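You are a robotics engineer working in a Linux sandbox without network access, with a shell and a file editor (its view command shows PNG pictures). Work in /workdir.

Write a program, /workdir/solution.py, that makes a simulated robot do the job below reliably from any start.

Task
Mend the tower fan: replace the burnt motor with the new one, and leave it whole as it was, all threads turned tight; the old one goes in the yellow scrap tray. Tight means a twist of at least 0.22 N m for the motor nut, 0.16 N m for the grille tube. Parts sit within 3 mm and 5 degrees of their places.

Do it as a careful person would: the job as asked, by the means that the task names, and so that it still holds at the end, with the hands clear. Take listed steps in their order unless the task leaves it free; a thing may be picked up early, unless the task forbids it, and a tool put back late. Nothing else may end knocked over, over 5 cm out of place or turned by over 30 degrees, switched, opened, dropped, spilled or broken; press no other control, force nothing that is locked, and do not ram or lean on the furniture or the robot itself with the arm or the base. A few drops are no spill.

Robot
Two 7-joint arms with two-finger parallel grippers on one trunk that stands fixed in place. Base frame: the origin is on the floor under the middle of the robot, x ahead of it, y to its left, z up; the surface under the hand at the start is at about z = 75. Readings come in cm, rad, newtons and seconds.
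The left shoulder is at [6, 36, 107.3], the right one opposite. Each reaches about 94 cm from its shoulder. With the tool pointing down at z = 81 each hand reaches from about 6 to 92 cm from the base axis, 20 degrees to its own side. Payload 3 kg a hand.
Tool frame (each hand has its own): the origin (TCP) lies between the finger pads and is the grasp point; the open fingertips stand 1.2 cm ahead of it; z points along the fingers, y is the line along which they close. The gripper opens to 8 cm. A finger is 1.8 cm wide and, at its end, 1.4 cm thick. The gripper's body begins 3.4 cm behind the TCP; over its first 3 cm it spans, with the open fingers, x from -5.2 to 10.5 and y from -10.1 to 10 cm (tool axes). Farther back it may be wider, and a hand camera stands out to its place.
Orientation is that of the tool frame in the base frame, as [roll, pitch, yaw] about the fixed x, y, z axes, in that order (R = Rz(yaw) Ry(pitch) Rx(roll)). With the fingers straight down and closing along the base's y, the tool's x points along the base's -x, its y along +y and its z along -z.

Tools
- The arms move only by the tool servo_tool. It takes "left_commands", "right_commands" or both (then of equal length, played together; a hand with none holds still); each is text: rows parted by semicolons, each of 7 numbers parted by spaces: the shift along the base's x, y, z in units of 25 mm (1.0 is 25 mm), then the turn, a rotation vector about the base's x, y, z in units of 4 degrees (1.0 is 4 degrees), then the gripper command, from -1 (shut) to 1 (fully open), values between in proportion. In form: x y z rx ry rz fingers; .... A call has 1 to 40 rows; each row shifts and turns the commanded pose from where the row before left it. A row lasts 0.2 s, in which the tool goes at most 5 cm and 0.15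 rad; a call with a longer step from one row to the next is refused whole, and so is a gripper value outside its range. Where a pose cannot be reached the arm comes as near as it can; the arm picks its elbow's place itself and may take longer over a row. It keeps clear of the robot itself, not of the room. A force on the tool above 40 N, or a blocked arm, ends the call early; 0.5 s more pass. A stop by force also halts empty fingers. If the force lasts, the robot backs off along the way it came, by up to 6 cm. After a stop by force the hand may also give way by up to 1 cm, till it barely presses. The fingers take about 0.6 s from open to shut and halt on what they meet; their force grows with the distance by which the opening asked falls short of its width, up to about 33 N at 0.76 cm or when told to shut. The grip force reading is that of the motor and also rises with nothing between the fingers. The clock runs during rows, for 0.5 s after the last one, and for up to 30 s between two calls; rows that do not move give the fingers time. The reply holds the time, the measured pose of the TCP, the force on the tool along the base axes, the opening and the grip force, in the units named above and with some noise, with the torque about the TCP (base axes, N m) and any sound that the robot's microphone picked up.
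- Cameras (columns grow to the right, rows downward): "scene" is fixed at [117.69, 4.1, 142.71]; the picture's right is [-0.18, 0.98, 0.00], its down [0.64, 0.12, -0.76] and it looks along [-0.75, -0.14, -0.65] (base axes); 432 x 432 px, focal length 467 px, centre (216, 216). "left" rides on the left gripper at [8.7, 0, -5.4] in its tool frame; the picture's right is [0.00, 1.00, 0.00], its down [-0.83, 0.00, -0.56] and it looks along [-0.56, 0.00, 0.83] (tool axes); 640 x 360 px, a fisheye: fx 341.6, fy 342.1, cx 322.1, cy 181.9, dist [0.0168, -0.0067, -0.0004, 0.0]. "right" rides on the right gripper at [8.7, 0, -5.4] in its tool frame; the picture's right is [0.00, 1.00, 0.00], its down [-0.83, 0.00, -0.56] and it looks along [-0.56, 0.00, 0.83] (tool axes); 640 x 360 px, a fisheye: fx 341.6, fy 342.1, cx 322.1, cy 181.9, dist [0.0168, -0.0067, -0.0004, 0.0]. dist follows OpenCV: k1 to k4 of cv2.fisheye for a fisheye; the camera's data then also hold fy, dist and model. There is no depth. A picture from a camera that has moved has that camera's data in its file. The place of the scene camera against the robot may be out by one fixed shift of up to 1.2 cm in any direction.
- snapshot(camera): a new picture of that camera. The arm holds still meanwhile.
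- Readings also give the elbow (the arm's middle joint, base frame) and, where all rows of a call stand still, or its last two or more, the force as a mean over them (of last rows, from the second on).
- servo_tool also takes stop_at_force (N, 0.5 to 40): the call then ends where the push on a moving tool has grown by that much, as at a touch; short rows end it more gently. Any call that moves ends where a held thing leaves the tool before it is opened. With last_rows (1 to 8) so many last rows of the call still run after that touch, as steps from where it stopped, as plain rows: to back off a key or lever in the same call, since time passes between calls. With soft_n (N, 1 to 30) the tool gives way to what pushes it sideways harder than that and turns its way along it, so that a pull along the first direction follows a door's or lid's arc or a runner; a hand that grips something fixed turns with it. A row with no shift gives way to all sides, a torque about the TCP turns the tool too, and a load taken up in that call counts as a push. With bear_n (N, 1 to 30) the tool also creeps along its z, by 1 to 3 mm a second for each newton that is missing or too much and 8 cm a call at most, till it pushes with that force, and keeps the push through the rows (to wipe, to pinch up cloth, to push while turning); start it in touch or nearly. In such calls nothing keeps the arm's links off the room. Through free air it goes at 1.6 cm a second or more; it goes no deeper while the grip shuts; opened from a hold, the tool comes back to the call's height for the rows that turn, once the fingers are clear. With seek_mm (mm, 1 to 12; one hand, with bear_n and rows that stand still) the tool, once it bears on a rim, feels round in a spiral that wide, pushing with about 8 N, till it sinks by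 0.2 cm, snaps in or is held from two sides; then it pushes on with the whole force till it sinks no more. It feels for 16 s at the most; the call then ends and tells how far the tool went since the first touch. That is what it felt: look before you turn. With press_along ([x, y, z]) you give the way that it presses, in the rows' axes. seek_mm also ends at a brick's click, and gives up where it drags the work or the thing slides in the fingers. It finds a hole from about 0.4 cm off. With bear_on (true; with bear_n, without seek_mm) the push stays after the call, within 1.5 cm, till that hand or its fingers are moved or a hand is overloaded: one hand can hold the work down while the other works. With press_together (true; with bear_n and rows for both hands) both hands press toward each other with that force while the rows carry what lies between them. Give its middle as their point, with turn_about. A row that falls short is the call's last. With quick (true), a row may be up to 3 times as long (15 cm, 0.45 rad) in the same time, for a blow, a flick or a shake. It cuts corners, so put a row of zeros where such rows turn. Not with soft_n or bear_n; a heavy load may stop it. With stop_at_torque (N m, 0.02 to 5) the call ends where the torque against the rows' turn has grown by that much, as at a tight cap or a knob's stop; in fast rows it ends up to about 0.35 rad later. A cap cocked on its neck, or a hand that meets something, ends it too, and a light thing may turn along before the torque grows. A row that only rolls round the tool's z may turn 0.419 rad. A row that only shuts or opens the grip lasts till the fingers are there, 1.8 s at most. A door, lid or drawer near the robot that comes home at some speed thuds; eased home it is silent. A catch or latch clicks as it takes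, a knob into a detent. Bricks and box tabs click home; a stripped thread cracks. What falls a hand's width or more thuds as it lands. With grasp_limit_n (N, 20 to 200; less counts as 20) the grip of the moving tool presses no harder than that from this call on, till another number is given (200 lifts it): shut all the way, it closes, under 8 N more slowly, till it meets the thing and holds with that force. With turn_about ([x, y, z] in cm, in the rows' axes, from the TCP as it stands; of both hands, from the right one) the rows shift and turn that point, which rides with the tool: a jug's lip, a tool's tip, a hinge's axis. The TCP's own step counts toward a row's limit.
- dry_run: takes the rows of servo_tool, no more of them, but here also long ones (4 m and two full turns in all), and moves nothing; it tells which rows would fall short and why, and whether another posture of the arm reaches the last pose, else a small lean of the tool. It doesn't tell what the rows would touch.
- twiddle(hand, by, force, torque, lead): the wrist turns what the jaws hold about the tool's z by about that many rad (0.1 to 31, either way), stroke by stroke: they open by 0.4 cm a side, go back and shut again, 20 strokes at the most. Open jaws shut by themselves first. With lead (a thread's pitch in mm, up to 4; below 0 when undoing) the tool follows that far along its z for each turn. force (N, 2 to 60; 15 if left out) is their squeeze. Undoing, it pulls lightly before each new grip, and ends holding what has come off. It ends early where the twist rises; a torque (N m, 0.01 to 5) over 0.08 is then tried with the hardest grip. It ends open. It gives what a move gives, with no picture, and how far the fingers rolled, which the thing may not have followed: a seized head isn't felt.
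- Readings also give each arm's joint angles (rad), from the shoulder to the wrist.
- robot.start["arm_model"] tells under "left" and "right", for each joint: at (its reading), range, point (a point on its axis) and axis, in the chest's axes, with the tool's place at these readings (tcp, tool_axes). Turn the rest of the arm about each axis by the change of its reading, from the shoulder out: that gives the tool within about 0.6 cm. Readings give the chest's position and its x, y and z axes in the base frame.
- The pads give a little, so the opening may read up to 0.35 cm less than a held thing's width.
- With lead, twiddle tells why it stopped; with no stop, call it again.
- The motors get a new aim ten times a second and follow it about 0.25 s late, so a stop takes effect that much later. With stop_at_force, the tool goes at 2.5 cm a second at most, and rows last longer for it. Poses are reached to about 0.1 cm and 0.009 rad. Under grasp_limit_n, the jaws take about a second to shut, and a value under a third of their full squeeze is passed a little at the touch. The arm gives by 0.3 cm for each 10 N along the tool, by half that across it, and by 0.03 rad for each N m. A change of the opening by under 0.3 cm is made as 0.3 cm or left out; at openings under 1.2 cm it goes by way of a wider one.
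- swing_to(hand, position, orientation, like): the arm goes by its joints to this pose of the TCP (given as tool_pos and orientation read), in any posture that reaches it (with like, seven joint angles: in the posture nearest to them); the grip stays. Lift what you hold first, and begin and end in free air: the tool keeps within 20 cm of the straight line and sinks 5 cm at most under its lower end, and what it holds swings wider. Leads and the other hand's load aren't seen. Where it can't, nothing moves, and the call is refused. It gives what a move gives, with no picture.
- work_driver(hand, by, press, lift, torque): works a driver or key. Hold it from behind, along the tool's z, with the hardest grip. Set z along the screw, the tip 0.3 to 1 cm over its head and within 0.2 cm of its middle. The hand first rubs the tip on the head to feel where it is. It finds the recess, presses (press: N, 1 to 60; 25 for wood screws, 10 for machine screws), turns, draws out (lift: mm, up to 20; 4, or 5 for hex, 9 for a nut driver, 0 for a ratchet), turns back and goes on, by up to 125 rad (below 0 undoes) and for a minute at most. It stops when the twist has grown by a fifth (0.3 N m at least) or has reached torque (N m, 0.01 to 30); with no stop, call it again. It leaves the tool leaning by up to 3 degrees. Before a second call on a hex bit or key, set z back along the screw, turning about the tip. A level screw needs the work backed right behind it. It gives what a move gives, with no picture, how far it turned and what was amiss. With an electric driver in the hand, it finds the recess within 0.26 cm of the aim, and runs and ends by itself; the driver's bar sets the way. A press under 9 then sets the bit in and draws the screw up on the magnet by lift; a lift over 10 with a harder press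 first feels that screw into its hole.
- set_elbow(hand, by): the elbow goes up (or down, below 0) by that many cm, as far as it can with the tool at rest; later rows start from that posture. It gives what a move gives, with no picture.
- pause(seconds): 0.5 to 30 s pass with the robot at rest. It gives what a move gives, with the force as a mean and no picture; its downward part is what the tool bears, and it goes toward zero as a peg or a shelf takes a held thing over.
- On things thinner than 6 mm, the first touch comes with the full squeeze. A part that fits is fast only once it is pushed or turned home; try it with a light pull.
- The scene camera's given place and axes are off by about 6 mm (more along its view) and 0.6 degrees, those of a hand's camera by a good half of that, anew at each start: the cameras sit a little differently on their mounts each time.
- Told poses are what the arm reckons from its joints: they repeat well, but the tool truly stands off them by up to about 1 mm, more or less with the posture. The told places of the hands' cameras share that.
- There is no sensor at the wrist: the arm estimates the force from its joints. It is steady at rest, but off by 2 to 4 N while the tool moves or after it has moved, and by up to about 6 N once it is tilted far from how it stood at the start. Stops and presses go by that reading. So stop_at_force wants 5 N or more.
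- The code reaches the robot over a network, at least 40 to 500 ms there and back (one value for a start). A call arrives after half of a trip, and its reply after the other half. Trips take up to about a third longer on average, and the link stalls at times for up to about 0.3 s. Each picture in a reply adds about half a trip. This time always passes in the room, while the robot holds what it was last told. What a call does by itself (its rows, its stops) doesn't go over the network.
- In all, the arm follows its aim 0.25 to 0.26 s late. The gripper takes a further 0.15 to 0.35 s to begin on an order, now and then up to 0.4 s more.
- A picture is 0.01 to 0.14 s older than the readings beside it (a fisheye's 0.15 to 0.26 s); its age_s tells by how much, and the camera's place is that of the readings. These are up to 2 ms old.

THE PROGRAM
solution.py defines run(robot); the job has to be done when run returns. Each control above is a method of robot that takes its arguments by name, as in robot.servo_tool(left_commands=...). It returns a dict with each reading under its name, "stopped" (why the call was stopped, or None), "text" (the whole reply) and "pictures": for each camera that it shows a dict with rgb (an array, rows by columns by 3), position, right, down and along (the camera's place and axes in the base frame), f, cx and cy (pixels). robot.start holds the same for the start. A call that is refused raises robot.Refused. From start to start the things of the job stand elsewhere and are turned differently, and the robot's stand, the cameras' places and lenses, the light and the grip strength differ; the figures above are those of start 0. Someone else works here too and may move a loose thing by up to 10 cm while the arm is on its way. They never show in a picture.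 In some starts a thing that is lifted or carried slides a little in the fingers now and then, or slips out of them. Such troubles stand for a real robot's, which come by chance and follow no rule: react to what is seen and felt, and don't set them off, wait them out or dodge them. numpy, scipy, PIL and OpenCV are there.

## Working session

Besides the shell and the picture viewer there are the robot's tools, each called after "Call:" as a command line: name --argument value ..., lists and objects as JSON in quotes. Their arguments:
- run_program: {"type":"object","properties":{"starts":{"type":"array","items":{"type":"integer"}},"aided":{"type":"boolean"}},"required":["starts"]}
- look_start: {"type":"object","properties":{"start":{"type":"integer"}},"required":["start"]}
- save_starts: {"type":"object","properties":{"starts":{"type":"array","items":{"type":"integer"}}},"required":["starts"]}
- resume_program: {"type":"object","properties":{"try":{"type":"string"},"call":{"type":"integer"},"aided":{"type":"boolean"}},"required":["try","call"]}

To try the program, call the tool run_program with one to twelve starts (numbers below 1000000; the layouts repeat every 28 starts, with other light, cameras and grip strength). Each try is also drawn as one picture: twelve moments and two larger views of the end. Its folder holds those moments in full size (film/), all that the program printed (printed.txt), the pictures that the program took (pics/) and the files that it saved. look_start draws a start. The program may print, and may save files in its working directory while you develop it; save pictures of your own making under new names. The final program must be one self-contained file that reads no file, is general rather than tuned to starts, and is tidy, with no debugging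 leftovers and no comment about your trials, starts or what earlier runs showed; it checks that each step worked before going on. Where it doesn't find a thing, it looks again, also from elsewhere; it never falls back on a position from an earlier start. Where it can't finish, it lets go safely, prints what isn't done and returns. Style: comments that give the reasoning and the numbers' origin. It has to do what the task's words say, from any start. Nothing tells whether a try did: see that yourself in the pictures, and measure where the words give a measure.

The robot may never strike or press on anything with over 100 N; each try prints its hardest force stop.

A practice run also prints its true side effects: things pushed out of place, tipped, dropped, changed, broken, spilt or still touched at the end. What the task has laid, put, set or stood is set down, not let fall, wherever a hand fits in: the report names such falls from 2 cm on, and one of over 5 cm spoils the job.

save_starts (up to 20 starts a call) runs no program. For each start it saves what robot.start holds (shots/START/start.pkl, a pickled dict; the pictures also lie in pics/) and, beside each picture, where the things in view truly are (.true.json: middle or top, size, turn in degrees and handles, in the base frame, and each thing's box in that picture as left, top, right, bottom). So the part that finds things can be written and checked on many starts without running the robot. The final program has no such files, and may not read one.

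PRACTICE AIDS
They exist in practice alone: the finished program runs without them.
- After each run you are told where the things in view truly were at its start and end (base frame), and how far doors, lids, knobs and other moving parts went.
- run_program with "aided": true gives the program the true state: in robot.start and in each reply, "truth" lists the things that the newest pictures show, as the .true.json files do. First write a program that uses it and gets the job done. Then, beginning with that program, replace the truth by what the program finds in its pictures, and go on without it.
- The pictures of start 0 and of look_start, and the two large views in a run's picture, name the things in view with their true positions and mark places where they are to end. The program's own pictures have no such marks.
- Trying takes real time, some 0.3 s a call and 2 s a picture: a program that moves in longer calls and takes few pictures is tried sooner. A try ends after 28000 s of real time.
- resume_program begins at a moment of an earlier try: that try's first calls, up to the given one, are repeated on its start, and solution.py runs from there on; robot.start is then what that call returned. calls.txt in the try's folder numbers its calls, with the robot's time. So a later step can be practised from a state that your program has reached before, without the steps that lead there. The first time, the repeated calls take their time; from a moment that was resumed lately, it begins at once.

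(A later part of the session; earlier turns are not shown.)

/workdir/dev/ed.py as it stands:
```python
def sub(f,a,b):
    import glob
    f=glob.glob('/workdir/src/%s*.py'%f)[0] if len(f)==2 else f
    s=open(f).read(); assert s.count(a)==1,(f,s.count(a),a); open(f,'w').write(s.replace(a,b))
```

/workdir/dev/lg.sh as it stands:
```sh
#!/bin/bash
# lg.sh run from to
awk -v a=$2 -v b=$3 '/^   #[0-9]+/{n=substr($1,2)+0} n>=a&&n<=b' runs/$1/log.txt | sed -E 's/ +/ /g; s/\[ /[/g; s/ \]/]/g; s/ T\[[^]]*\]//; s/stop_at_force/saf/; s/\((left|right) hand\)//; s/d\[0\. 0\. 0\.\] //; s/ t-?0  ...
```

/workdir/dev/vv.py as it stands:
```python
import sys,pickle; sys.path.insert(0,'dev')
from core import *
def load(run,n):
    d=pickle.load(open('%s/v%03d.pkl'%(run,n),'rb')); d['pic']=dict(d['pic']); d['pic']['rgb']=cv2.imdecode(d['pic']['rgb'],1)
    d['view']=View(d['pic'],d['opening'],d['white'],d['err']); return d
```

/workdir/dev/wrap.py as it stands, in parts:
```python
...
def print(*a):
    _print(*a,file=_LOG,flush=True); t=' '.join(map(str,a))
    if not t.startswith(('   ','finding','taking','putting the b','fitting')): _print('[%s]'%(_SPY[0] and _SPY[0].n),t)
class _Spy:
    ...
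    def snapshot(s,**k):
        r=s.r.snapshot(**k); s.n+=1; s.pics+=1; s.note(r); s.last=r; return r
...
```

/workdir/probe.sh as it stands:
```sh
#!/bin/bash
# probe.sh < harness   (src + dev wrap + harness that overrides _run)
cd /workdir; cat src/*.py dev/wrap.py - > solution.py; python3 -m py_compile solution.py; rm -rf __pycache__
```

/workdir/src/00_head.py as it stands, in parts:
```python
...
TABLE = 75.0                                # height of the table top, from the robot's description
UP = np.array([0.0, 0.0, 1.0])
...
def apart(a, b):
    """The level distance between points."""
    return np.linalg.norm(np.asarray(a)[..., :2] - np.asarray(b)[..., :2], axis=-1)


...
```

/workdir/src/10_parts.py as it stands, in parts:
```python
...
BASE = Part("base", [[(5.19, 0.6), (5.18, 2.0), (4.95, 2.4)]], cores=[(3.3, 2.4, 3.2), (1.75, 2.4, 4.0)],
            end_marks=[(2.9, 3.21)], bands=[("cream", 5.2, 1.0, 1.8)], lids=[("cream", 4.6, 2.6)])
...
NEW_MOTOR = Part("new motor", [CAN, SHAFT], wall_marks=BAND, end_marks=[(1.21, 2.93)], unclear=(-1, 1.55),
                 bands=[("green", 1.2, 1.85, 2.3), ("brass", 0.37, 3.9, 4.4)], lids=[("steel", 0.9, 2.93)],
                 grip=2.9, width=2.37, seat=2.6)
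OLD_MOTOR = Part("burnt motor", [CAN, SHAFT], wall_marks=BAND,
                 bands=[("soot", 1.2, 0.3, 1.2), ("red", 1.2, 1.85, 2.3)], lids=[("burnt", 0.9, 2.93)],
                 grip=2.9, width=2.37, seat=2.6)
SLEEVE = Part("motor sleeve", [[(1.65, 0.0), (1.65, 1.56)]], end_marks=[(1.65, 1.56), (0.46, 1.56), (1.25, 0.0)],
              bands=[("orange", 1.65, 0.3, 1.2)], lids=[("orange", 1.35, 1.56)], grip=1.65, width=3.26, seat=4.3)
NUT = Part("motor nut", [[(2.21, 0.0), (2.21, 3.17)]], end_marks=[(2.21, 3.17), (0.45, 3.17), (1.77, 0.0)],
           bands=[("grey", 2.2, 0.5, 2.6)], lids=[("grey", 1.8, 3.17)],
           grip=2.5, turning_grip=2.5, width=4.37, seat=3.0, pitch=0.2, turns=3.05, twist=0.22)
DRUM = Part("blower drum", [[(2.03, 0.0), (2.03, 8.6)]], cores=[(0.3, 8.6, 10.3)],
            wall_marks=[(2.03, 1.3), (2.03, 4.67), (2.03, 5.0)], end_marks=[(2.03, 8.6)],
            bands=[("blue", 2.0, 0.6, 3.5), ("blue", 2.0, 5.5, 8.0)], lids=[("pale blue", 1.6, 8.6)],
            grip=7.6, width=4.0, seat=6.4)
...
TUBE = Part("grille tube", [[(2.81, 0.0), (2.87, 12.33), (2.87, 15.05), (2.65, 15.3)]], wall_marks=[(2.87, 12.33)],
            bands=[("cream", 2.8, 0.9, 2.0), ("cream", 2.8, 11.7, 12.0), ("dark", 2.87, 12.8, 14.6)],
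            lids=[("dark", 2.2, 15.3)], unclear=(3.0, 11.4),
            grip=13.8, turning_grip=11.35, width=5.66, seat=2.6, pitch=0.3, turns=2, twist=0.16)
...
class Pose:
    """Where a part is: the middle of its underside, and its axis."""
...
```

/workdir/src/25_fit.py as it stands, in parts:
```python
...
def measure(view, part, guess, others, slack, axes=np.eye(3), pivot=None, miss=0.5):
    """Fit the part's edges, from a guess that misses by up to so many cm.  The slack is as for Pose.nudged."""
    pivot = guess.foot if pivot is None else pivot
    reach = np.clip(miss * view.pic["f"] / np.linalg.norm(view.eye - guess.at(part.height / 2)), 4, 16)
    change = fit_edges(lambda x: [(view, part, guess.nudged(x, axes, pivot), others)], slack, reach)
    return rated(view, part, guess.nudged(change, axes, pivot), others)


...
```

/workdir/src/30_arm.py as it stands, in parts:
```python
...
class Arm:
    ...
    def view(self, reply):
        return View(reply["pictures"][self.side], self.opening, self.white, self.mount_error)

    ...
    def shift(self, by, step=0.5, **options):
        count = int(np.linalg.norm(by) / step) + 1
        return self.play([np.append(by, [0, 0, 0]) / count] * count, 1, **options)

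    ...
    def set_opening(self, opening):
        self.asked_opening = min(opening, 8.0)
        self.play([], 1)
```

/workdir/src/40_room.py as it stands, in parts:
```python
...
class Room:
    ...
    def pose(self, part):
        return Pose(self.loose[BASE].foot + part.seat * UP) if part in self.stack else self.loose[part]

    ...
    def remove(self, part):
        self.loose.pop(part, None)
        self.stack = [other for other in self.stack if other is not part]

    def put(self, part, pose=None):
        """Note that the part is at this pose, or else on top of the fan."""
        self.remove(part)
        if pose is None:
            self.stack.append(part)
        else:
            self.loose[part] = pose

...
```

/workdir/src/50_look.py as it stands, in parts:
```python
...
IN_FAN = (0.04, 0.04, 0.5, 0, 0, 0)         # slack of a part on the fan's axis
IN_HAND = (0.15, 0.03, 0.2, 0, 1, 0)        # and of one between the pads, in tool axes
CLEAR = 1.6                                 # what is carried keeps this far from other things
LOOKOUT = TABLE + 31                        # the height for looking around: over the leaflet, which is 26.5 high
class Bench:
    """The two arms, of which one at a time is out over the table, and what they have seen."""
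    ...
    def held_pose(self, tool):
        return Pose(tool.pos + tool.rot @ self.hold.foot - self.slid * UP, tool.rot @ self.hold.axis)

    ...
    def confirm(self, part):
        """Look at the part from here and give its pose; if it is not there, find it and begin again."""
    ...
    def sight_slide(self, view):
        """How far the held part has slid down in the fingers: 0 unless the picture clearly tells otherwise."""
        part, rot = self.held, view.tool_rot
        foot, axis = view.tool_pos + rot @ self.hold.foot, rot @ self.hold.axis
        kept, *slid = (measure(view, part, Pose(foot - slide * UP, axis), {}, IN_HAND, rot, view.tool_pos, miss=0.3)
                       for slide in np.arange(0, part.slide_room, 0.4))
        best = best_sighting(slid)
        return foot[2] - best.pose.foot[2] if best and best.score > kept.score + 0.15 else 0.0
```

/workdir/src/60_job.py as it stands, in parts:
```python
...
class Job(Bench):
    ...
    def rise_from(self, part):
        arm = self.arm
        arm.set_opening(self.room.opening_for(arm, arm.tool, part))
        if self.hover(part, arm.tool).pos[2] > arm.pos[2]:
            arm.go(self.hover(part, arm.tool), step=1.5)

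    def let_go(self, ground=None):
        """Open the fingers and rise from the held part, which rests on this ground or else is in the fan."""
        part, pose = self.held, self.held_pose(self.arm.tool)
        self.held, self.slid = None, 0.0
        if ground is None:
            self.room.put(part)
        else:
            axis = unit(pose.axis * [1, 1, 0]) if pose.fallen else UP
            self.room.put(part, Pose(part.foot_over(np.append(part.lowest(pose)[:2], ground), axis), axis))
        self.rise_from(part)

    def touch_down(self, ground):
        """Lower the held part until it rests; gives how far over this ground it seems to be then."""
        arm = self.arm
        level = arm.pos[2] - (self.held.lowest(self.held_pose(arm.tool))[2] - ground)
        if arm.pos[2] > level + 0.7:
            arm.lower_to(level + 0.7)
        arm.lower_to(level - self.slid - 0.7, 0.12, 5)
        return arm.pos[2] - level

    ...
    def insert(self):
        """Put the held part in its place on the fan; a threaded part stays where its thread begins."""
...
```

```bash
cd /workdir; cat dev/core.py | head -20; cat > dev/cling.py <<'EOF'
import sys,glob,re; sys.path.insert(0,'dev')
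from vv import *
P={p.name:p for p in (NEW_MOTOR,OLD_MOTOR,SLEEVE,NUT,DRUM,TUBE)}
def test(run,n,m):
    h=load(run,m); d=load(run,n); view=d['view']; part=P[h['held'][0]]
    if part.name not in d['loose']: return
    rot=view.tool_rot; foot,axis=view.tool_pos+rot@h['held'][1],rot@h['held'][2]
    if apart(foot,d['loose'][part.name][0])>3: return
    aside=(d['opening']-part.width)/2*rot[:,1]
    ss=[measure(view,part,Pose(foot+s*aside,axis),{},(0.3,0.3,0.5,6,6,0),rot,view.tool_pos) for s in (-1,1)]
    b=max(ss,key=lambda s:s.score)
    print(run,n,part.name,'e%.2f c%.2f'%(b.edges,b.colours),'SURE' if b.sure else '',np.round((b.pose.foot-foot)@rot,2),round(b.pose.tilt))
for run in sys.argv[1:]:
    ns=sorted(int(re.findall(r'v(\d+).pkl',f)[0]) for f in glob.glob(run+'/v*.pkl'))
    held=[pickle.load(open('%s/v%03d.pkl'%(run,n),'rb'))['held'] for n in ns]
    for i in range(1,len(ns)):
        if held[i-1] and not held[i]: test(run,ns[i],ns[i-1])
EOF
time python3 dev/cling.py runs/049_start158 runs/049_start16[0-9] runs/049_start17* 2>&1 | tail -80
```

```text
import glob,pickle,json,sys,time
for _f in sorted(glob.glob('/workdir/src/*.py')): exec(compile(open(_f).read(),_f,'exec'))
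np.set_printoptions(precision=2,suppress=True,linewidth=200)
PARTS={'tower fan base':BASE,'new motor':NEW_MOTOR,'burnt motor':OLD_MOTOR,'motor sleeve':SLEEVE,'motor nut':NUT,'blower drum':DRUM,'grille tube':TUBE}
HALF={BASE:2,NEW_MOTOR:2.4,OLD_MOTOR:2.4,SLEEVE:.78,NUT:1.6,DRUM:5.15,TUBE:6.6}
def true_poses(truth):
    return {PARTS[t['name']]:Pose(np.array(t['centre'])-HALF[PARTS[t['name']]]*UP) for t in truth or [] if t['name'] in PARTS}
def shot(s):
    st=pickle.load(open(f'/workdir/shots/{s}/start.pkl','rb')); T=[]
    for c in('scene','left','right'): T+=json.load(open(f'/workdir/shots/{s}/pics/000_{c}.true.json'))['things']
    return st,T
def draw(view,items,scale=1):
    im=cv2.resize(view.pic['rgb'],None,fx=scale,fy=scale,interpolation=cv2.INTER_CUBIC)
    for part,pose,others in items:
        for p in view.project(pose.place(visible_edges(view,part,pose,others)[0])): cv2.circle(im,tuple(np.round((p+.5)*scale-.5).astype(int)),1,(255,0,0),-1)
    return im
def show(ims,cols=2):
    ims=list(ims)
    while len(ims)%cols: ims.append(np.zeros_like(ims[0]))
    cv2.imwrite('/workdir/v/a.png',np.vstack([np.hstack(ims[i:i+cols]) for i in range(0,len(ims),cols)])[:,:,::-1])
runs/049_start158 55 grille tube e0.21 c0.32  [-0.18 -0.97  0.29] 1
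runs/049_start158 70 blower drum e0.22 c0.43  [-0.18  0.53  0.1 ] 2
runs/049_start158 126 motor nut e0.80 c0.99 SURE [-0.06 -0.64 -0.41] 6
runs/049_start161 55 grille tube e0.38 c0.41  [-0.46  0.78  0.09] 2
runs/049_start161 70 blower drum e0.20 c0.37  [ 0.26 -0.77  0.03] 3
runs/049_start161 126 motor nut e0.32 c0.35  [-0.08  0.19  0.43] 9
runs/049_start161 143 motor sleeve e0.15 c0.25  [-0.02  0.73  0.17] 2
runs/049_start161 161 burnt motor e0.30 c0.05  [0.22 2.62 0.26] 10
runs/049_start161 184 burnt motor e0.25 c0.07  [-0.05 -0.83 -0.2 ] 2
runs/049_start163 55 grille tube e0.27 c0.50  [-0.51 -0.65  0.42] 2
runs/049_start163 70 blower drum e0.27 c0.42  [ 0.06 -0.09  0.57] 6
runs/049_start163 126 motor nut e0.20 c0.38  [ 0.05 -0.5  -0.01] 8
runs/049_start163 143 motor sleeve e0.09 c0.25  [0.05 0.72 0.21] 2
runs/049_start163 161 burnt motor e0.36 c0.11  [-0.34  3.35 -0.26] 17
runs/049_start163 184 burnt motor e0.32 c0.05  [-0.26  0.65 -0.12] 4
runs/049_start163 205 new motor e0.33 c0.33  [ 0.43 -1.63  0.28] 21
runs/049_start164 55 grille tube e0.24 c0.50  [-0.47 -0.77  0.29] 2
runs/049_start164 70 blower drum e0.23 c0.42  [-0.4  -0.13  0.32] 9
runs/049_start164 126 motor nut e0.26 c0.38  [ 0.07 -0.12  0.08] 9
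runs/049_start164 141 motor sleeve e0.12 c0.22  [0.06 0.79 0.33] 1
runs/049_start164 158 burnt motor e0.21 c0.13  [ 0.06  0.79 -0.16] 7
runs/049_start164 172 burnt motor e0.19 c0.16  [ 0.54  0.83 -0.02] 7
runs/049_start165 55 grille tube e0.31 c0.41  [-0.37  0.71 -0.05] 2
runs/049_start165 70 blower drum e0.35 c0.36  [ 0.24 -0.76 -0.3 ] 3
runs/049_start165 126 motor nut e0.23 c0.30  [ 0.27 -0.58  0.16] 5
runs/049_start165 141 motor sleeve e0.38 c0.25  [-0.05  0.79  0.23] 3
runs/049_start165 158 burnt motor e0.33 c0.32  [ 0.27 -0.87 -0.15] 4
runs/049_start166 55 grille tube e0.31 c0.39  [-0.44  0.59  0.3 ] 2
runs/049_start166 70 blower drum e0.27 c0.36  [-0.33 -0.61  0.46] 5
runs/049_start166 126 motor nut e0.26 c0.37  [-0.26  0.56  0.82] 5
runs/049_start166 143 motor sleeve e0.18 c0.30  [ 0.12  0.21 -0.09] 6
runs/049_start166 158 burnt motor e0.22 c0.13  [-0.21  0.88  0.24] 3
runs/049_start166 175 new motor e0.09 c0.03  [ 0.13 -1.01  0.34] 12
runs/049_start167 55 grille tube e0.39 c0.39  [-0.02  0.92 -0.09] 1
runs/049_start167 70 blower drum e0.27 c0.42  [-0.06 -0.61 -0.09] 2
runs/049_start167 126 motor nut e0.23 c0.34  [ 0.2  -0.52 -0.09] 4
runs/049_start167 143 motor sleeve e0.26 c0.25  [-0.01 -0.81 -0.02] 6
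runs/049_start167 158 burnt motor e0.44 c0.32  [ 0.2  -0.83 -0.42] 5
runs/049_start168 55 grille tube e0.28 c0.38  [-0.28 -0.8   0.13] 1
runs/049_start168 72 blower drum e0.25 c0.34  [ 0.29 -0.9  -0.13] 2
runs/049_start168 128 motor nut e0.33 c0.27  [ 0.49 -0.32  0.26] 12
runs/049_start168 145 motor sleeve e0.31 c0.22  [ 0.07 -0.86 -0.19] 10
runs/049_start168 162 burnt motor e0.37 c0.21  [-0.23  0.9  -0.01] 5
runs/049_start169 55 grille tube e0.38 c0.44  [-0.51 -0.44  0.84] 2
runs/049_start169 70 blower drum e0.19 c0.28  [ 0.21 -0.49 -0.41] 5
runs/049_start169 126 motor nut e0.18 c0.33  [ 0.15 -0.02  0.17] 8
runs/049_start169 143 motor sleeve e0.12 c0.25  [ 0.05 -0.64  0.28] 1
runs/049_start169 160 burnt motor e0.28 c0.30  [ 0.39  0.85 -0.01] 7
runs/049_start170 55 grille tube e0.27 c0.40  [-0.34  0.78  0.11] 2
runs/049_start170 70 blower drum e0.18 c0.40  [ 0.11 -0.86  0.06] 1
runs/049_start170 139 motor nut e0.24 c0.32  [-0.1  -0.68  0.11] 4
runs/049_start170 156 motor sleeve e0.15 c0.26  [0.05 0.72 0.17] 5
runs/049_start170 174 burnt motor e0.39 c0.11  [ 0.09  3.09 -0.19] 10
runs/049_start170 197 burnt motor e0.20 c0.21  [-0.5  -0.86  0.22] 8
runs/049_start171 55 grille tube e0.24 c0.37  [-0.35  0.91 -0.01] 2
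runs/049_start171 70 blower drum e0.24 c0.36  [ 0.3  -0.57 -0.18] 3
runs/049_start171 126 motor nut e0.39 c0.38  [ 0.02 -0.02  0.13] 3
runs/049_start171 141 motor sleeve e0.09 c0.25  [-0.1   0.72  0.17] 3
runs/049_start171 156 burnt motor e0.17 c0.40  [ 0.17 -0.78 -0.08] 3
real	0m6.303s
user	0m5.870s
sys	0m0.560s
```

```bash
cd /workdir; python3 - <<'EOF'
import sys; sys.path.insert(0,'dev')
from ed import sub
sub('60','''        part, pose = self.held, self.held_pose(self.arm.tool)
        self.held, self.slid = None, 0.0
        if ground is None:
''','''        arm, part, pos = self.arm, self.held, self.arm.pos
        pose = self.held_pose(arm.tool)
        self.held, self.slid = None, 0.0
        if ground is None:
''')
sub('60','''axis), axis))
        self.rise_from(part)

''','''axis), axis))
        self.rise_from(part)
        for _ in range(3):
            if ground is None or not self.clings(part, Pose(pose.foot + arm.pos - pos, pose.axis)):
                return
            # It would drop on the way, so it is set down, gripped and let go once more.
            arm.shift(pos - arm.pos, 0.3, stop_at_force=6)
            arm.set_opening(0)
            self.rise_from(part)

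''')
sub('50','''        return foot[2] - best.pose.foot[2] if best and best.score > kept.score + 0.15 else 0.0
''','''        return foot[2] - best.pose.foot[2] if best and best.score > kept.score + 0.15 else 0.0

    def clings(self, part, pose):
        """Whether a part that was let go hangs on one of the open fingers, beside this pose between them."""
        arm = self.arm
        view, aside = arm.view(self.robot.snapshot(camera=arm.side)), (arm.opening - part.width) / 2 * arm.rot[:, 1]
        return any(measure(view, part, Pose(pose.foot + side * aside, pose.axis), {}, ON_FINGER, arm.rot, arm.pos).sure
                   for side in (-1, 1))
''')
sub('50','''IN_HAND = (0.15, 0.03, 0.2, 0, 1, 0)        # and of one between the pads, in tool axes
''','''IN_HAND = (0.15, 0.03, 0.2, 0, 1, 0)        # of one between the pads, in tool axes
ON_FINGER = (0.3, 0.3, 0.5, 6, 6, 0)        # and of one that hangs on a single pad
''')
EOF
cat build.sh; ./build.sh dev; awk 'length>120' src/*.py; sed -n 278,300p src/60_job.py; dev/lg.sh 049_start158 118 128 200
```

```text
#!/bin/bash
# build.sh [dev]
cd /workdir; cat src/*.py > solution.py; [ "$1" = dev ] && cat dev/wrap.py >> solution.py; python3 -m py_compile solution.py; python3 -m pyflakes solution.py 2>/dev/null; rm -rf __pycache__; wc -l solution.py
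1938 solution.py

    def let_go(self, ground=None):
        """Open the fingers and rise from the held part, which rests on this ground or else is in the fan."""
        arm, part, pos = self.arm, self.held, self.arm.pos
        pose = self.held_pose(arm.tool)
        self.held, self.slid = None, 0.0
        if ground is None:
            self.room.put(part)
        else:
            axis = unit(pose.axis * [1, 1, 0]) if pose.fallen else UP
            self.room.put(part, Pose(part.foot_over(np.append(part.lowest(pose)[:2], ground), axis), axis))
        self.rise_from(part)
        for _ in range(3):
            if ground is None or not self.clings(part, Pose(pose.foot + arm.pos - pos, pose.axis)):
                return
            # It would drop on the way, so it is set down, gripped and let go once more.
            arm.shift(pos - arm.pos, 0.3, stop_at_force=6)
            arm.set_opening(0)
            self.rise_from(part)

    def touch_down(self, ground):
        """Lower the held part until it rests; gives how far over this ground it seems to be then."""
        arm = self.arm
 #118 229s(4) l n6 d[0. 0. 4.] -> [73.84 17.23 86.74] y-15.5 l-0.2 F[-0.6 0.9 -0.7] w4.38 E[32 29 126] 
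 #119 look 
 held motor nut slide 0.00 best other e0.47 c0.99 nominal 
 #120 233s(7) l n13 d[-11.83 -3.24 -7.68] t-21 -> [62.05 14.02 79.05] y-36.3 l-0.0 F[-0.8 -0.6 1.] w4.38 E[30 28 129] 
 #121 look 
 held motor nut slide 0.00 best other e0.44 c0.95 nominal 
 #122 234s(2) l n3 d[0. 0. -0.88] -> [62.07 14.03 78.19] y-36.3 l0.0 F[-0.3 -0.6 1.6] w4.38 E[30 28 128] saf=8 
 #123 237s(5) l n13 d[0. 0. -1.42] -> [62.05 13.99 77.49] y-36.3 l-0.0 F[-0.2 -0.6 0.3] w4.38 E[30 28 128] saf=5 stopped in row 10 : FORCE
 #124 238s(2) l n1 -> [62.05 13.99 77.48] y-36.3 l-0.0 F[-0.3 -0.7 0.2] w6.18 E[30 28 128] 
 #125 240s(2) l n6 d[0. 0. 3.79] -> [62.03 14.03 81.26] y-36.3 l-0.0 F[-0.9 -0.2 -1.1] w6.18 E[29 29 130] 
 #126 look 
 sight motor nut None e0.18 c0.92 FAILED
 #127 244s(6) l n15 d[-9.3 3.62 24.74] t15 -> [52.74 17.63 105.93] y-21.7 l0.1 F[-1.2 -0.1 -0.1] w6.18 E[10 34 140] 
 #128 look 
 sight base [74.04 17.3 75.] e1.00 c0.97 
```

```bash
cd /workdir; python3 - <<'EOF'
import pickle
d=pickle.load(open('runs/049_start158/v121.pkl','rb'))
print(list(d['white']),list(d['err']),d['held'],d['loose'],d['stack'])
EOF
ls runs | tail -5; cat inj.sh; ls dev
```

```text
[np.float32(-0.3067932), np.float32(0.17862988), np.float32(4.5097003)] [np.float64(0.47154271416760707), np.float64(0.1223658375568063), np.float64(-0.5516766991607266), np.float64(0.08861321063325027), np.float64(-0.3672475817718645), np.float64(-0.020310229468046226)] ('motor nut', array([0.02161326, 0.        , 2.46198259]), array([-0.00400002,  0.        , -0.999992  ])) {'new motor': (array([64.17464967,  4.40369026, 75.        ]), array([0., 0., 1.]), False), 'base': (array([73.92418405, 17.2841661 , 75.        ]), array([0., 0., 1.]), False), 'grille tube': (array([76.07059448, 34.06130426, 75.        ]), array([0.,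 0., 1.]), False), 'blower drum': (array([62.06908667, 28.05683944, 75.        ]), array([0., 0., 1.]), False)} ['burnt motor', 'motor sleeve']
049_start169
049_start170
049_start171
050_start158
051_start158
#!/bin/bash
cd /workdir; ( cat dev/inject.py; echo "BASES=$(cat dev/bases.txt)"; cat ) | ./probe.sh
bases.txt
bundle.py
cam1.pkl
cling.py
col.py
col2.py
colall.py
colours.pkl
colrep.py
colstat.py
core.py
core0.py
crop.py
ed.py
heldset.py
inject.py
lg.sh
lyset.py
off.py
old_shape.py
sh.py
solution_028_dev.py
src_029
src_036
t1.py
t10.py
t11.py
t12.py
t13.py
t14.py
t15.py
t16.py
t17.py
t18.py
t19.py
t2.py
t20.out
t20.py
t21.py
t3.py
t4.py
t5.py
t6.py
t7.py
t8.py
t9.py
tw.py
tw2.py
vv.py
wrap.py
```

```bash
cd /workdir; ./probe.sh <<'EOF'
def table_colour(rgb): return np.float32([-0.3067932,0.17862988,4.5097003])
def _run(robot):
    st=dict(robot.start); 
    import pickle
    if 'arm_model' not in st: st['arm_model']={'left':{'point':[[6,36,0]]},'right':{'point':[[6,-36,0]]}}
    st['pictures']={s:{'rgb':None} for s in ('left','right')}
    robot.start=st
    job=Job(robot); arm=job.arm=job.fitter=job.arms[0]; arm.asked_opening=0
    arm.mount_error=np.array([.4715,.1224,-.5517,.0886,-.367,-.02]); arm.calibrated=True
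    r=job.room; r.stack=[OLD_MOTOR,SLEEVE]
    r.loose={NEW_MOTOR:Pose(np.array([64.17,4.4,75])),BASE:Pose(np.array([73.92,17.28,75])),TUBE:Pose(np.array([76.07,34.06,75])),DRUM:Pose(np.array([62.07,28.06,75]))}
    job.held=NUT; job.hold=Pose(np.array([0.0216,0,2.462]),np.array([-0.004,0,-1.]))
    job.let_go(TABLE)
    print('at',job.confirm(NUT).foot)
EOF
```

```text
(no output)
```

Call:
resume_program --try "049_start158" --call 123

```text
start 158: the program ran to its end; ended at 323 s after 36 calls; force stops 0; side effects: tf nut on the floor; picture: runs/052_start158/film.png
truly, at the start (base frame, cm): tower fan base middle [73.7, 17.0, 77.0], turned -120.0 degrees; new motor middle [64.3, 3.9, 77.4], turned -88.0 degrees; blower drum middle [73.7, 17.0, 86.5], turned -120.0 degrees; grille tube middle [73.7, 17.0, 84.2], turned -120.0 degrees; top cap middle [73.7, 17.0, 91.5], turned -120.0 degrees; yellow scrap tray top [78.7, -1.5, 75.4], turned -119.0 degrees; yellow scrap tray middle [78.7, -1.5, 76.7], turned -119.0 degrees
truly, at the end (base frame, cm): tower fan base middle [73.9, 17.2, 77.0], turned -100.0 degrees; new motor middle [64.3, 3.9, 77.4], turned -88.0 degrees; motor sleeve middle [73.9, 17.2, 80.1], turned -99.0 degrees; blower drum middle [62.0, 27.9, 80.1], turned -108.0 degrees; motor nut middle [39.8, -23.5, 1.6], turned 43.0 degrees; grille tube middle [76.0, 33.9, 81.6], turned 53.0 degrees; top cap middle [76.0, 33.9, 88.9], turned 53.0 degrees; burnt motor middle [73.8, 17.2, 80.0], turned -100.0 degrees; yellow scrap tray top [78.7, -1.5, 75.4], turned -119.0 degrees
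[36] Traceback (most recent call last):
  File "solution.py", line 1921, in run
    try: _run(spy)
         ~~~~^^^^^
  File "solution.py", line 1952, in _run
    print('at',job.confirm(NUT).foot)
               ~~~~~~~~~~~^^^^^
  File "solution.py", line 1139, in confirm
    self.find(missing, room.pose(missing).foot)
    ~~~~~~~~~^^^^^^^^^^^^^^^^^^^^^^^^^^^^^^^^^^
  File "solution.py", line 1128, in find
    raise Unfinished(f"the {part.name} is nowhere to be seen")
<run_path>.Unfinished: the motor nut is nowhere to be seen

[36] REAL 162 s, cpu 25 s, calls 36, pics 12
```

```bash
cd /workdir; cut -c1-200 runs/052_start158/log.txt | head -30; ls runs/052_start158 runs/052_start158/pics; echo; cut -c1-200 runs/051_start158/log.txt | head -30;  cut -c1-200 runs/050_start158/log.txt | head -30
```

```text
   #1 238s(2) l n1 d[0. 0. 0.] t0 -> [62.07 13.99 77.47] y-36.3 l-0.0 F[-0.3 -0.7  0.2] T[ 0.05 -0.02 -0.01] w6.18 E[ 30  28 128] 
   #2 240s(2) l n6 d[0.  0.  3.8] t0 -> [62.02 14.04 81.32] y-36.3 l0.0 F[-1.1  0.  -0.7] T[-0.02 -0.18 -0.11] w6.18 E[ 29  29 130] 
   #4 243s(5) l n14 d[ 0.05 -0.05 -3.84] t0 -> [62.06 13.97 77.46] y-36.3 l-0.1 F[-1.5  0.2  3.1] T[-0.11 -0.18  0.14] w6.18 E[ 30  28 128] stop_at_force=6 
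   #5 245s(4) l n1 d[0. 0. 0.] t0 -> [62.07 13.99 77.48] y-36.3 l0.1 F[-1.6  0.7  4. ] T[ 0.03 -0.03 -0.01] w4.38 E[ 30  28 128] 
   #6 246s(2) l n1 d[0. 0. 0.] t0 -> [62.03 14.02 77.41] y-36.3 l0.2 F[-1.9  1.2  1.9] T[ 0.11 -0.03  0.03] w6.18 E[ 30  28 128] 
   #7 248s(3) l n6 d[0.   0.   3.86] t0 -> [62.07 14.02 81.2 ] y-36.3 l-0.0 F[-2.3  0.1 -1.4] T[ 0.22 -0.14 -0.09] w6.18 E[ 29  29 130] 
   #9 252s(7) l n14 d[ 0.   -0.03 -3.72] t0 -> [62.1  14.01 77.51] y-36.3 l-0.0 F[-0.6 -0.2  2.3] T[0.03 0.05 0.12] w6.18 E[ 30  28 128] stop_at_force=6 
   #10 253s(2) l n1 d[0. 0. 0.] t0 -> [62.01 14.   77.49] y-36.2 l0.0 F[-0.7  0.3  1.3] T[ 0.1  -0.08  0.06] w4.29 E[ 30  28 128] 
   #11 254s(2) l n1 d[0. 0. 0.] t0 -> [62.02 14.   77.49] y-36.2 l0.0 F[-0.8  0.3  1.1] T[ 0.09 -0.09  0.07] w6.21 E[ 30  28 128] 
   #12 256s(3) l n6 d[0.   0.   3.78] t0 -> [62.05 14.04 81.28] y-36.2 l0.0 F[-0.8  0.6 -0.9] T[ 0.02 -0.06  0.08] w6.21 E[ 29  29 130] 
   #14 260s(5) l n14 d[ 0.02 -0.05 -3.8 ] t0 -> [62.05 13.98 77.5 ] y-36.2 l0.0 F[ 0.  -1.7  1.5] T[ 0.16 -0.21 -0.11] w6.21 E[ 30  28 128] stop_at_force=6 
   #15 261s(3) l n1 d[0. 0. 0.] t0 -> [62.04 13.98 77.5 ] y-36.2 l0.0 F[ 0.  -1.8  1.6] T[ 0.16 -0.21 -0.11] w4.32 E[ 30  28 128] 
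   #16 262s(2) l n1 d[0. 0. 0.] t0 -> [62.04 13.98 77.5 ] y-36.2 l0.0 F[ 0.  -1.7  1.5] T[ 0.16 -0.2  -0.11] w6.21 E[ 30  28 128] 
   #17 264s(4) l n6 d[0.   0.   3.77] t0 -> [62.05 14.   81.27] y-36.2 l0.0 F[-0.5 -0.2 -1.1] T[ 0.2   0.15 -0.12] w6.21 E[ 29  29 130] 
   #18 look 
      sight motor nut None e0.11 c0.75 FAILED
   #19 268s(8) l n15 d[-9.3   3.65 24.73] t15 -> [ 52.76  17.64 105.96] y-21.6 l0.0 F[-0.3 -1.7  0.1] T[ 0.38 -0.15  0.09] w6.21 E[ 10  34 140] 
   #20 look 
      sight base [74.03 17.3  75.  ] e0.99 c0.96 
   #21 275s(13) l n18 d[ 5.57 -2.18  0.04] t90 -> [ 58.29  15.54 105.96] y68.6 l-0.0 F[-2.5 -0.1 -0.9] T[ 0.   -0.32  0.15] w6.21 E[ 15  33 138] heard: thud, thud, thud
   #22 look 
      sight base [73.98 17.3  75.  ] e0.99 c0.93 
   #23 286s(11) l n34 d[ 0.04 -0.08  0.04] t-180 -> [ 58.34  15.49 105.95] y-111.4 l0.0 F[-0.9 -1.   0.5] T[0.18 0.   0.  ] w6.21 E[ 15  33 138] 
   #24 look TRAY [78.95 -1.35 75.  ]
      sight base [74.01 17.28 75.  ] e1.00 c0.91 
      perched motor nut None nothing
   #25 293s(6) l n15 d[ -4.15 -17.32   0.05] t73 -> [ 54.24  -1.87 105.99] y-38.3 l0.0 F[-1.2  1.1  0. ] T[ 0.   -0.18 -0.07] w6.21 E[ 18  28 136] 
   #26 look 
      sight base [74.09 17.39 75.  ] e0.99 c0.98 
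   #27 299s(7) l n15 d[-12.23  31.75   8.32] t29 -> [ 41.95  29.88 114.25] y-9.8 l-0.2 F[-1.2 -0.8 -0.2] T[ 0.16 -0.06  0.09] w6.21 E[ -6  37 138] 
runs/052_start158:
calls.txt
film
film.png
log.txt
pics
printed.txt
solution.py
v018.pkl
v020.pkl
v022.pkl
v024.pkl
v026.pkl
v029.pkl
v032.pkl
v034.pkl
v036.pkl

runs/052_start158/pics:
156_left.json
156_left.png
162_left.json
162_left.png
167_left.json
167_left.png
173_left.json
173_left.png
175_left.json
175_left.png
178_left.json
178_left.png
180_left.json
180_left.png
183_left.json
183_left.png
186_right.json
186_right.png
190_left.json
190_left.png
192_left.json
192_left.png
194_left.json
194_left.png

   #2 243s(6) l n14 d[ 0.    0.   -3.76] t0 -> [62.02 14.   77.51] y-36.3 l0.0 F[-1.5  0.4  1. ] T[-0.1  -0.22  0.12] w6.18 E[ 30  28 128] stop_at_force=6 
   #4 245s(3) l n1 d[0. 0. 0.] t0 -> [62.03 13.98 77.49] y-36.3 l-0.1 F[-1.8  0.9  1.1] T[ 0.   -0.24  0.01] w4.38 E[ 30  28 128] 
   #6 246s(2) l n1 d[0. 0. 0.] t0 -> [62.04 13.98 77.5 ] y-36.3 l-0.1 F[-1.7  0.9  1.1] T[-0.01 -0.23  0.02] w6.18 E[ 30  28 128] 
   #8 248s(2) l n5 d[0.  0.  3.8] t0 -> [62.06 14.   81.28] y-36.3 l-0.1 F[-1.8 -0.4  0.5] T[ 0.22 -0.25 -0.08] w6.18 E[ 29  29 130] 
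REAL 21 s, cpu 0 s, calls 9, pics 5
   #2 242s(3) l n1 d[0. 0. 0.] t0 -> [62.05 14.03 81.22] y-36.3 l-0.0 F[-0.9 -0.3 -1. ] T[ 0.03 -0.15 -0.06] w4.32 E[ 29  29 130] 
   #4 244s(5) l n8 d[ 0.    0.   -3.02] t0 -> [62.05 13.99 78.79] y-36.3 l-0.0 F[-2.3 -0.4  0.4] T[-0.09 -0.12  0.01] w4.32 E[ 30  29 128] stop_at_force=8 stopped in row 8 (left hand): FORCE
   #5 245s(3) l n18 d[ 0.    0.   -1.99] t0 -> [62.1  13.96 78.73] y-36.3 l-0.0 F[-2.1 -0.5  0.1] T[-0.05 -0.12 -0.05] w4.32 E[ 30  28 128] stop_at_force=5 stopped in row 4 (left hand): FORCE
   #7 246s(2) l n1 d[0. 0. 0.] t0 -> [62.   13.97 78.73] y-36.3 l0.0 F[-1.5 -0.6  0.2] T[-0.02 -0.08  0.02] w6.12 E[ 30  28 128] 
   #9 248s(2) l n5 d[0.  0.  3.8] t0 -> [62.02 13.99 82.51] y-36.3 l0.0 F[-1.5 -1.   0.1] T[ 0.32 -0.22 -0.08] w6.12 E[ 28  29 130] 
   #11 250s(2) l n1 d[0. 0. 0.] t0 -> [62.02 13.99 82.5 ] y-36.3 l0.0 F[-1.5 -1.   0.2] T[ 0.31 -0.22 -0.08] w0.00 E[ 28  29 130] 
   #12 251s(1) l n1 d[0. 0. 0.] t0 -> [62.02 13.99 82.5 ] y-36.3 l0.0 F[-1.6 -1.1  0.1] T[ 0.33 -0.21 -0.08] w6.18 E[ 28  29 130] 
REAL 26 s, cpu 1 s, calls 12, pics 5
```

```bash
cd /workdir; python3 - <<'EOF'
import cv2,numpy as np,glob
fs=[f'runs/052_start158/pics/{n}_left.png' for n in (156,162,167,173)]+sorted(glob.glob('runs/051_start158/pics/*left.png'))
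print(fs)
ims=[cv2.imread(f)[100:360,140:500] for f in fs][:9]
ims=[cv2.resize(i,None,fx=1.5,fy=1.5,interpolation=cv2.INTER_CUBIC) for i in ims]
while len(ims)%3: ims.append(ims[0]*0)
cv2.imwrite('v/a.png',np.vstack([np.hstack(ims[i:i+3]) for i in range(0,len(ims),3)]))
EOF
```

```text
['runs/052_start158/pics/156_left.png', 'runs/052_start158/pics/162_left.png', 'runs/052_start158/pics/167_left.png', 'runs/052_start158/pics/173_left.png', 'runs/051_start158/pics/157_left.png', 'runs/051_start158/pics/159_left.png', 'runs/051_start158/pics/161_left.png', 'runs/051_start158/pics/163_left.png', 'runs/051_start158/pics/165_left.png']
```

View /workdir/v/a.png

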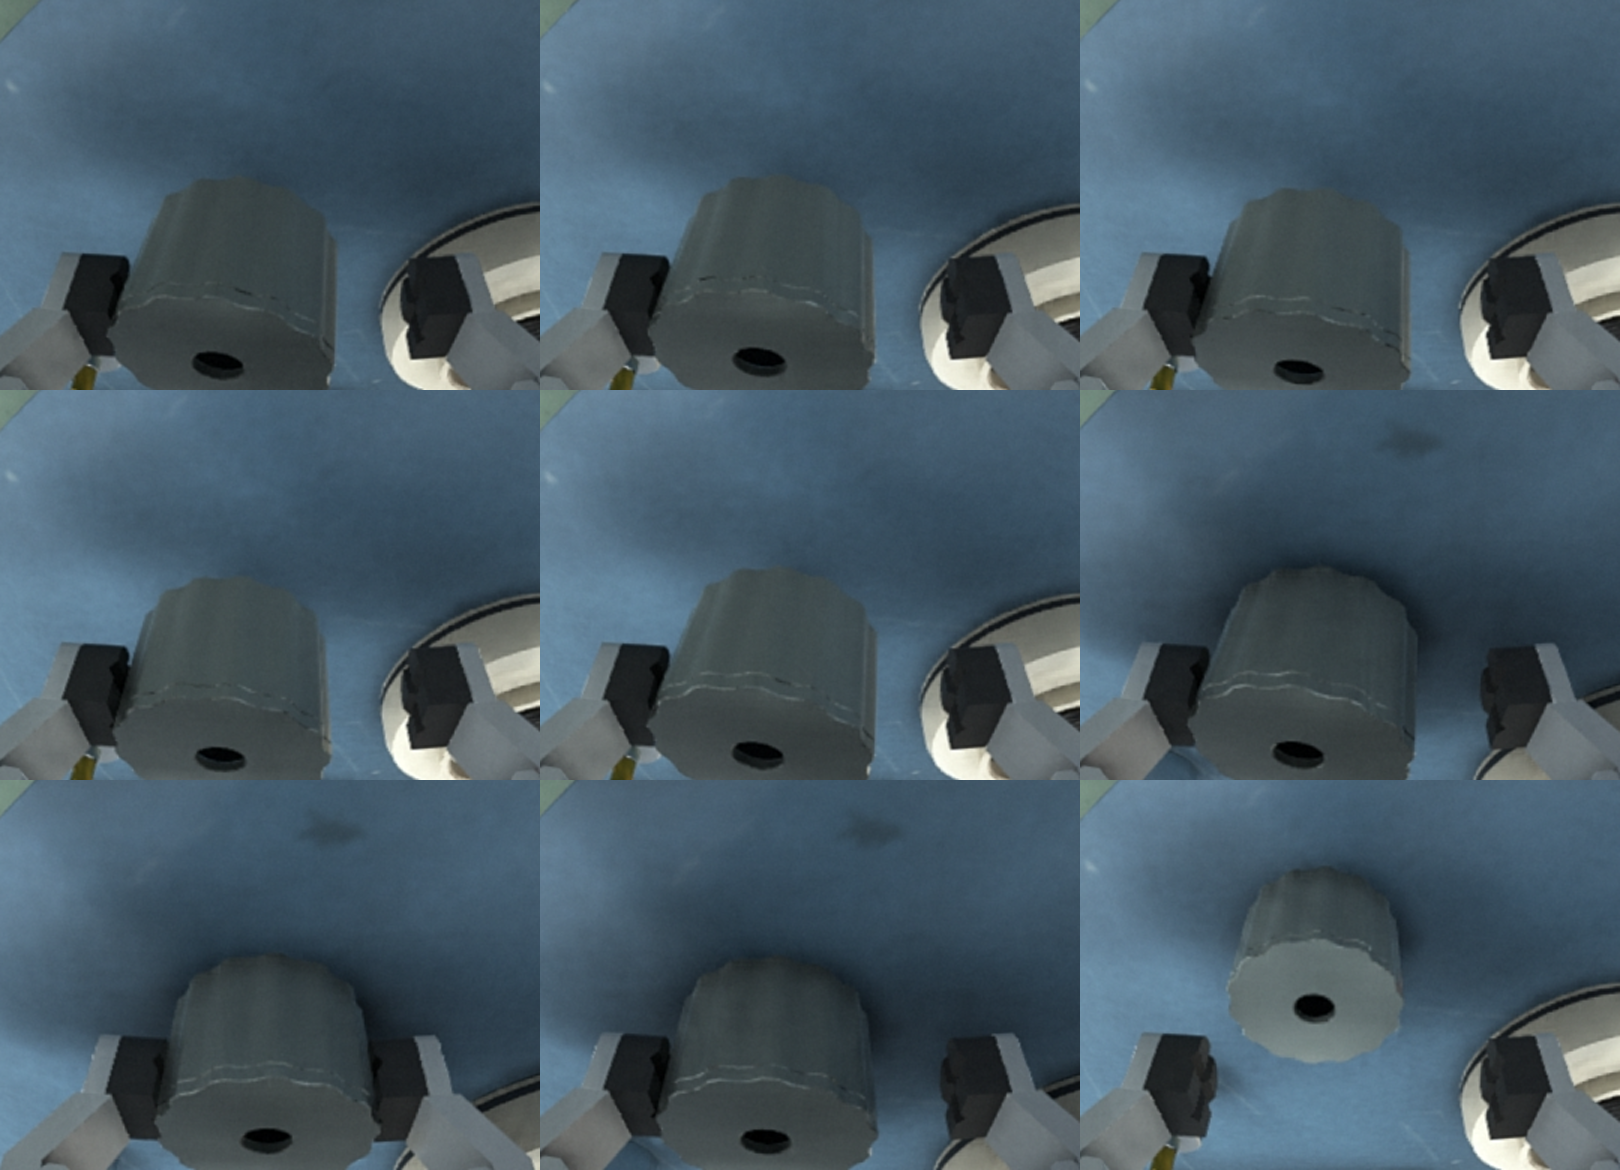

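```bash
cd /workdir; cat > dev/h158.py <<'EOF'
def table_colour(rgb): return np.float32([-0.3067932,0.17862988,4.5097003])
def setup(robot):
    st=dict(robot.start); 
    if 'arm_model' not in st: st['arm_model']={'left':{'point':[[6,36,0]]},'right':{'point':[[6,-36,0]]}}
    st['pictures']={s:{'rgb':None} for s in ('left','right')}
    robot.start=st
    job=Job(robot); arm=job.arm=job.fitter=job.arms[0]; arm.asked_opening=0
    arm.mount_error=np.array([.4715,.1224,-.5517,.0886,-.367,-.02]); arm.calibrated=True
    r=job.room; r.stack=[OLD_MOTOR,SLEEVE]
    r.loose={NEW_MOTOR:Pose(np.array([64.17,4.4,75])),BASE:Pose(np.array([73.92,17.28,75])),TUBE:Pose(np.array([76.07,34.06,75])),DRUM:Pose(np.array([62.07,28.06,75]))}
    job.held=NUT; job.hold=Pose(np.array([0.0216,0,2.462]),np.array([-0.004,0,-1.]))
    return job,arm
EOF
( cat dev/h158.py; cat <<'EOF'
def _run(robot):
    job,arm=setup(robot); pos=arm.pos; pose=job.held_pose(arm.tool); job.held=None; job.room.put(NUT,Pose(pose.foot*[1,1,0]+TABLE*UP))
    cl=lambda: job.clings(NUT,Pose(pose.foot+arm.pos-pos,pose.axis))
    for k in range(8):
        job.rise_from(NUT)
        c=cl(); print('trial',k,'clings',c)
        if c:
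            arm.shift(pos-arm.pos,0.3,stop_at_force=6)
            arm.shift(-0.9*arm.rot[:,1]-0.4*UP,0.15,stop_at_force=6)
            job.rise_from(NUT)
            print('   after wipe',cl()); print('after wipe',cl())
        arm.shift(pos+3.8*UP-arm.pos,0.5)
        arm.shift(pos-arm.pos,0.3,stop_at_force=6); arm.set_opening(0)
    job.rise_from(NUT)
EOF
) | ./probe.sh
```

```text
(no output)
```

Call:
resume_program --try "049_start158" --call 123

```text
start 158: the program ran to its end; ended at 329 s after 62 calls; force stops 0; side effects: none; picture: runs/053_start158/film.png
truly, at the start (base frame, cm): tower fan base middle [73.7, 17.0, 77.0], turned -120.0 degrees; new motor middle [64.3, 3.9, 77.4], turned -88.0 degrees; blower drum middle [73.7, 17.0, 86.5], turned -120.0 degrees; grille tube middle [73.7, 17.0, 84.2], turned -120.0 degrees; top cap middle [73.7, 17.0, 91.5], turned -120.0 degrees; yellow scrap tray top [78.7, -1.5, 75.4], turned -119.0 degrees; yellow scrap tray middle [78.7, -1.5, 76.7], turned -119.0 degrees
truly, at the end (base frame, cm): tower fan base middle [73.9, 17.2, 77.0], turned -100.0 degrees; new motor middle [64.3, 3.9, 77.4], turned -88.0 degrees; motor sleeve middle [73.9, 17.2, 80.1], turned -99.0 degrees; blower drum middle [62.0, 27.9, 80.1], turned -108.0 degrees; motor nut middle [62.3, 13.8, 76.6], turned 8.0 degrees; grille tube middle [76.0, 33.9, 81.6], turned 53.0 degrees; top cap middle [76.0, 33.9, 88.9], turned 53.0 degrees; burnt motor middle [73.8, 17.2, 80.0], turned -100.0 degrees; yellow scrap tray top [78.7, -1.5, 75.4], turned -119.0 degrees; yellow scrap tray middle [78.7, -1.5, 76.7], turned -119.0 degrees; tower fan leaflet middle [104.3, 4.7, 88.3], turned -72.0 degrees
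[3] trial 0 clings True
[9] after wipe False
[15] trial 1 clings False
[21] trial 2 clings False
[27] trial 3 clings True
[33] after wipe False
[39] trial 4 clings False
[45] trial 5 clings False
[51] trial 6 clings False
[57] trial 7 clings False
[62] REAL 162 s, cpu 1 s, calls 62, pics 12
```

```bash
cd /workdir; python3 - <<'EOF'
import sys; sys.path.insert(0,'dev')
from ed import sub
sub('60','''        for _ in range(3):
            if ground is None or not self.clings(part, Pose(pose.foot + arm.pos - pos, pose.axis)):
                return
            # It would drop on the way, so it is set down, gripped and let go once more.
            arm.shift(pos - arm.pos, 0.3, stop_at_force=6)
            arm.set_opening(0)
            self.rise_from(part)
''','''        for _ in range(4 * (ground is not None)):
            aside = self.sight_clinging(part, Pose(pose.foot + arm.pos - pos, pose.axis))
            if aside is None:
                break
            # It would drop on the way.  So it is set down again, and the pad slides down and away from it.
            arm.shift(pos - arm.pos, 0.3, stop_at_force=6)
            arm.shift(aside - 0.4 * UP, 0.15, stop_at_force=6)
            self.rise_from(part)
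''')
sub('50','''    def clings(self, part, pose):
        """Whether a part that was let go hangs on one of the open fingers, beside this pose between them."""
        arm = self.arm
        view, aside = arm.view(self.robot.snapshot(camera=arm.side)), (arm.opening - part.width) / 2 * arm.rot[:, 1]
        return any(measure(view, part, Pose(pose.foot + side * aside, pose.axis), {}, ON_FINGER, arm.rot, arm.pos).sure
                   for side in (-1, 1))
''','''    def sight_clinging(self, part, pose):
        """If a part that was let go hangs on an open finger: the way to it from this pose between them; else None."""
        arm = self.arm
        view = arm.view(self.robot.snapshot(camera=arm.side))
        for aside in np.outer([-1, 1], (arm.opening - part.width) / 2 * arm.rot[:, 1]):
            if measure(view, part, Pose(pose.foot + aside, pose.axis), {}, ON_FINGER, arm.rot, arm.pos).sure:
                return aside
        return None
''')
EOF
awk 'length>120' src/*.py
( cat dev/h158.py; cat <<'EOF'
_sc=Bench.sight_clinging
def _x(self,*a):
    r=_sc(self,*a); print('cling',r); return r
Bench.sight_clinging=_x
def _run(robot):
    job,arm=setup(robot); pos=arm.pos
    for k in range(10):
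        job.let_go(TABLE)
        arm.shift(pos+3.8*UP-arm.pos,0.5)
        arm.shift(pos-arm.pos,0.3,stop_at_force=6); arm.set_opening(0); job.room.remove(NUT); job.held=NUT
    job.let_go(TABLE)
    print('at',job.confirm(NUT).foot)
EOF
) | ./probe.sh
```

```text
(no output)
```

Call:
resume_program --try "049_start158" --call 123

```text
start 158: the program ran to its end; ended at 334 s after 74 calls; force stops 0; side effects: none; picture: runs/054_start158/film.png
truly, at the start (base frame, cm): tower fan base middle [73.7, 17.0, 77.0], turned -120.0 degrees; new motor middle [64.3, 3.9, 77.4], turned -88.0 degrees; blower drum middle [73.7, 17.0, 86.5], turned -120.0 degrees; grille tube middle [73.7, 17.0, 84.2], turned -120.0 degrees; top cap middle [73.7, 17.0, 91.5], turned -120.0 degrees; yellow scrap tray top [78.7, -1.5, 75.4], turned -119.0 degrees; yellow scrap tray middle [78.7, -1.5, 76.7], turned -119.0 degrees
truly, at the end (base frame, cm): tower fan base middle [73.9, 17.2, 77.0], turned -100.0 degrees; new motor middle [64.3, 3.9, 77.4], turned -88.0 degrees; motor sleeve middle [73.9, 17.2, 80.1], turned -99.0 degrees; blower drum middle [62.0, 27.9, 80.1], turned -108.0 degrees; motor nut middle [62.0, 12.6, 76.6], turned 8.0 degrees; grille tube middle [76.0, 33.9, 81.6], turned 53.0 degrees; top cap middle [76.0, 33.9, 88.9], turned 53.0 degrees; burnt motor middle [73.8, 17.2, 80.0], turned -100.0 degrees; yellow scrap tray top [78.7, -1.5, 75.4], turned -119.0 degrees; yellow scrap tray middle [78.7, -1.5, 76.7], turned -119.0 degrees; tower fan leaflet middle [104.3, 4.7, 88.3], turned -72.0 degrees
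[3] cling [-0.54 -0.73  0.  ]
[8] cling None
[14] cling None
[20] cling None
[26] cling None
[32] cling None
[38] cling [-0.53 -0.72  0.  ]
[43] cling None
[49] cling None
[55] cling None
[61] cling None
[67] cling None
[73] cling None
[74] at [62.05 12.78 75.  ]
[74] REAL 169 s, cpu 1 s, calls 74, pics 14
```

Call:
resume_program --try "049_start158" --call 122

```text
start 158: the program ran to its end; ended at 334 s after 74 calls; force stops 0; side effects: none; picture: runs/055_start158/film.png
truly, at the start (base frame, cm): tower fan base middle [73.7, 17.0, 77.0], turned -120.0 degrees; new motor middle [64.3, 3.9, 77.4], turned -88.0 degrees; blower drum middle [73.7, 17.0, 86.5], turned -120.0 degrees; grille tube middle [73.7, 17.0, 84.2], turned -120.0 degrees; top cap middle [73.7, 17.0, 91.5], turned -120.0 degrees; yellow scrap tray top [78.7, -1.5, 75.4], turned -119.0 degrees; yellow scrap tray middle [78.7, -1.5, 76.7], turned -119.0 degrees
truly, at the end (base frame, cm): tower fan base middle [73.9, 17.2, 77.0], turned -100.0 degrees; new motor middle [64.3, 3.9, 77.4], turned -88.0 degrees; motor sleeve middle [73.9, 17.2, 80.1], turned -99.0 degrees; blower drum middle [62.0, 27.9, 80.1], turned -108.0 degrees; motor nut middle [61.0, 12.8, 76.6], turned 11.0 degrees; grille tube middle [76.0, 33.9, 81.6], turned 53.0 degrees; top cap middle [76.0, 33.9, 88.9], turned 53.0 degrees; burnt motor middle [73.8, 17.2, 80.0], turned -100.0 degrees; yellow scrap tray top [78.7, -1.5, 75.4], turned -119.0 degrees; yellow scrap tray middle [78.7, -1.5, 76.7], turned -119.0 degrees; tower fan leaflet middle [104.3, 4.7, 88.3], turned -72.0 degrees
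[3] cling [-0.54 -0.73 -0.  ]
[8] cling [-0.54 -0.73 -0.  ]
[13] cling None
[19] cling None
[25] cling None
[31] cling None
[37] cling None
[43] cling None
[49] cling None
[55] cling None
[61] cling None
[67] cling None
[73] cling None
[74] at [61.04 12.97 75.  ]
[74] REAL 230 s, cpu 2 s, calls 74, pics 14
```

```bash
cd /workdir; ./build.sh dev
```

```text
1941 solution.py
```

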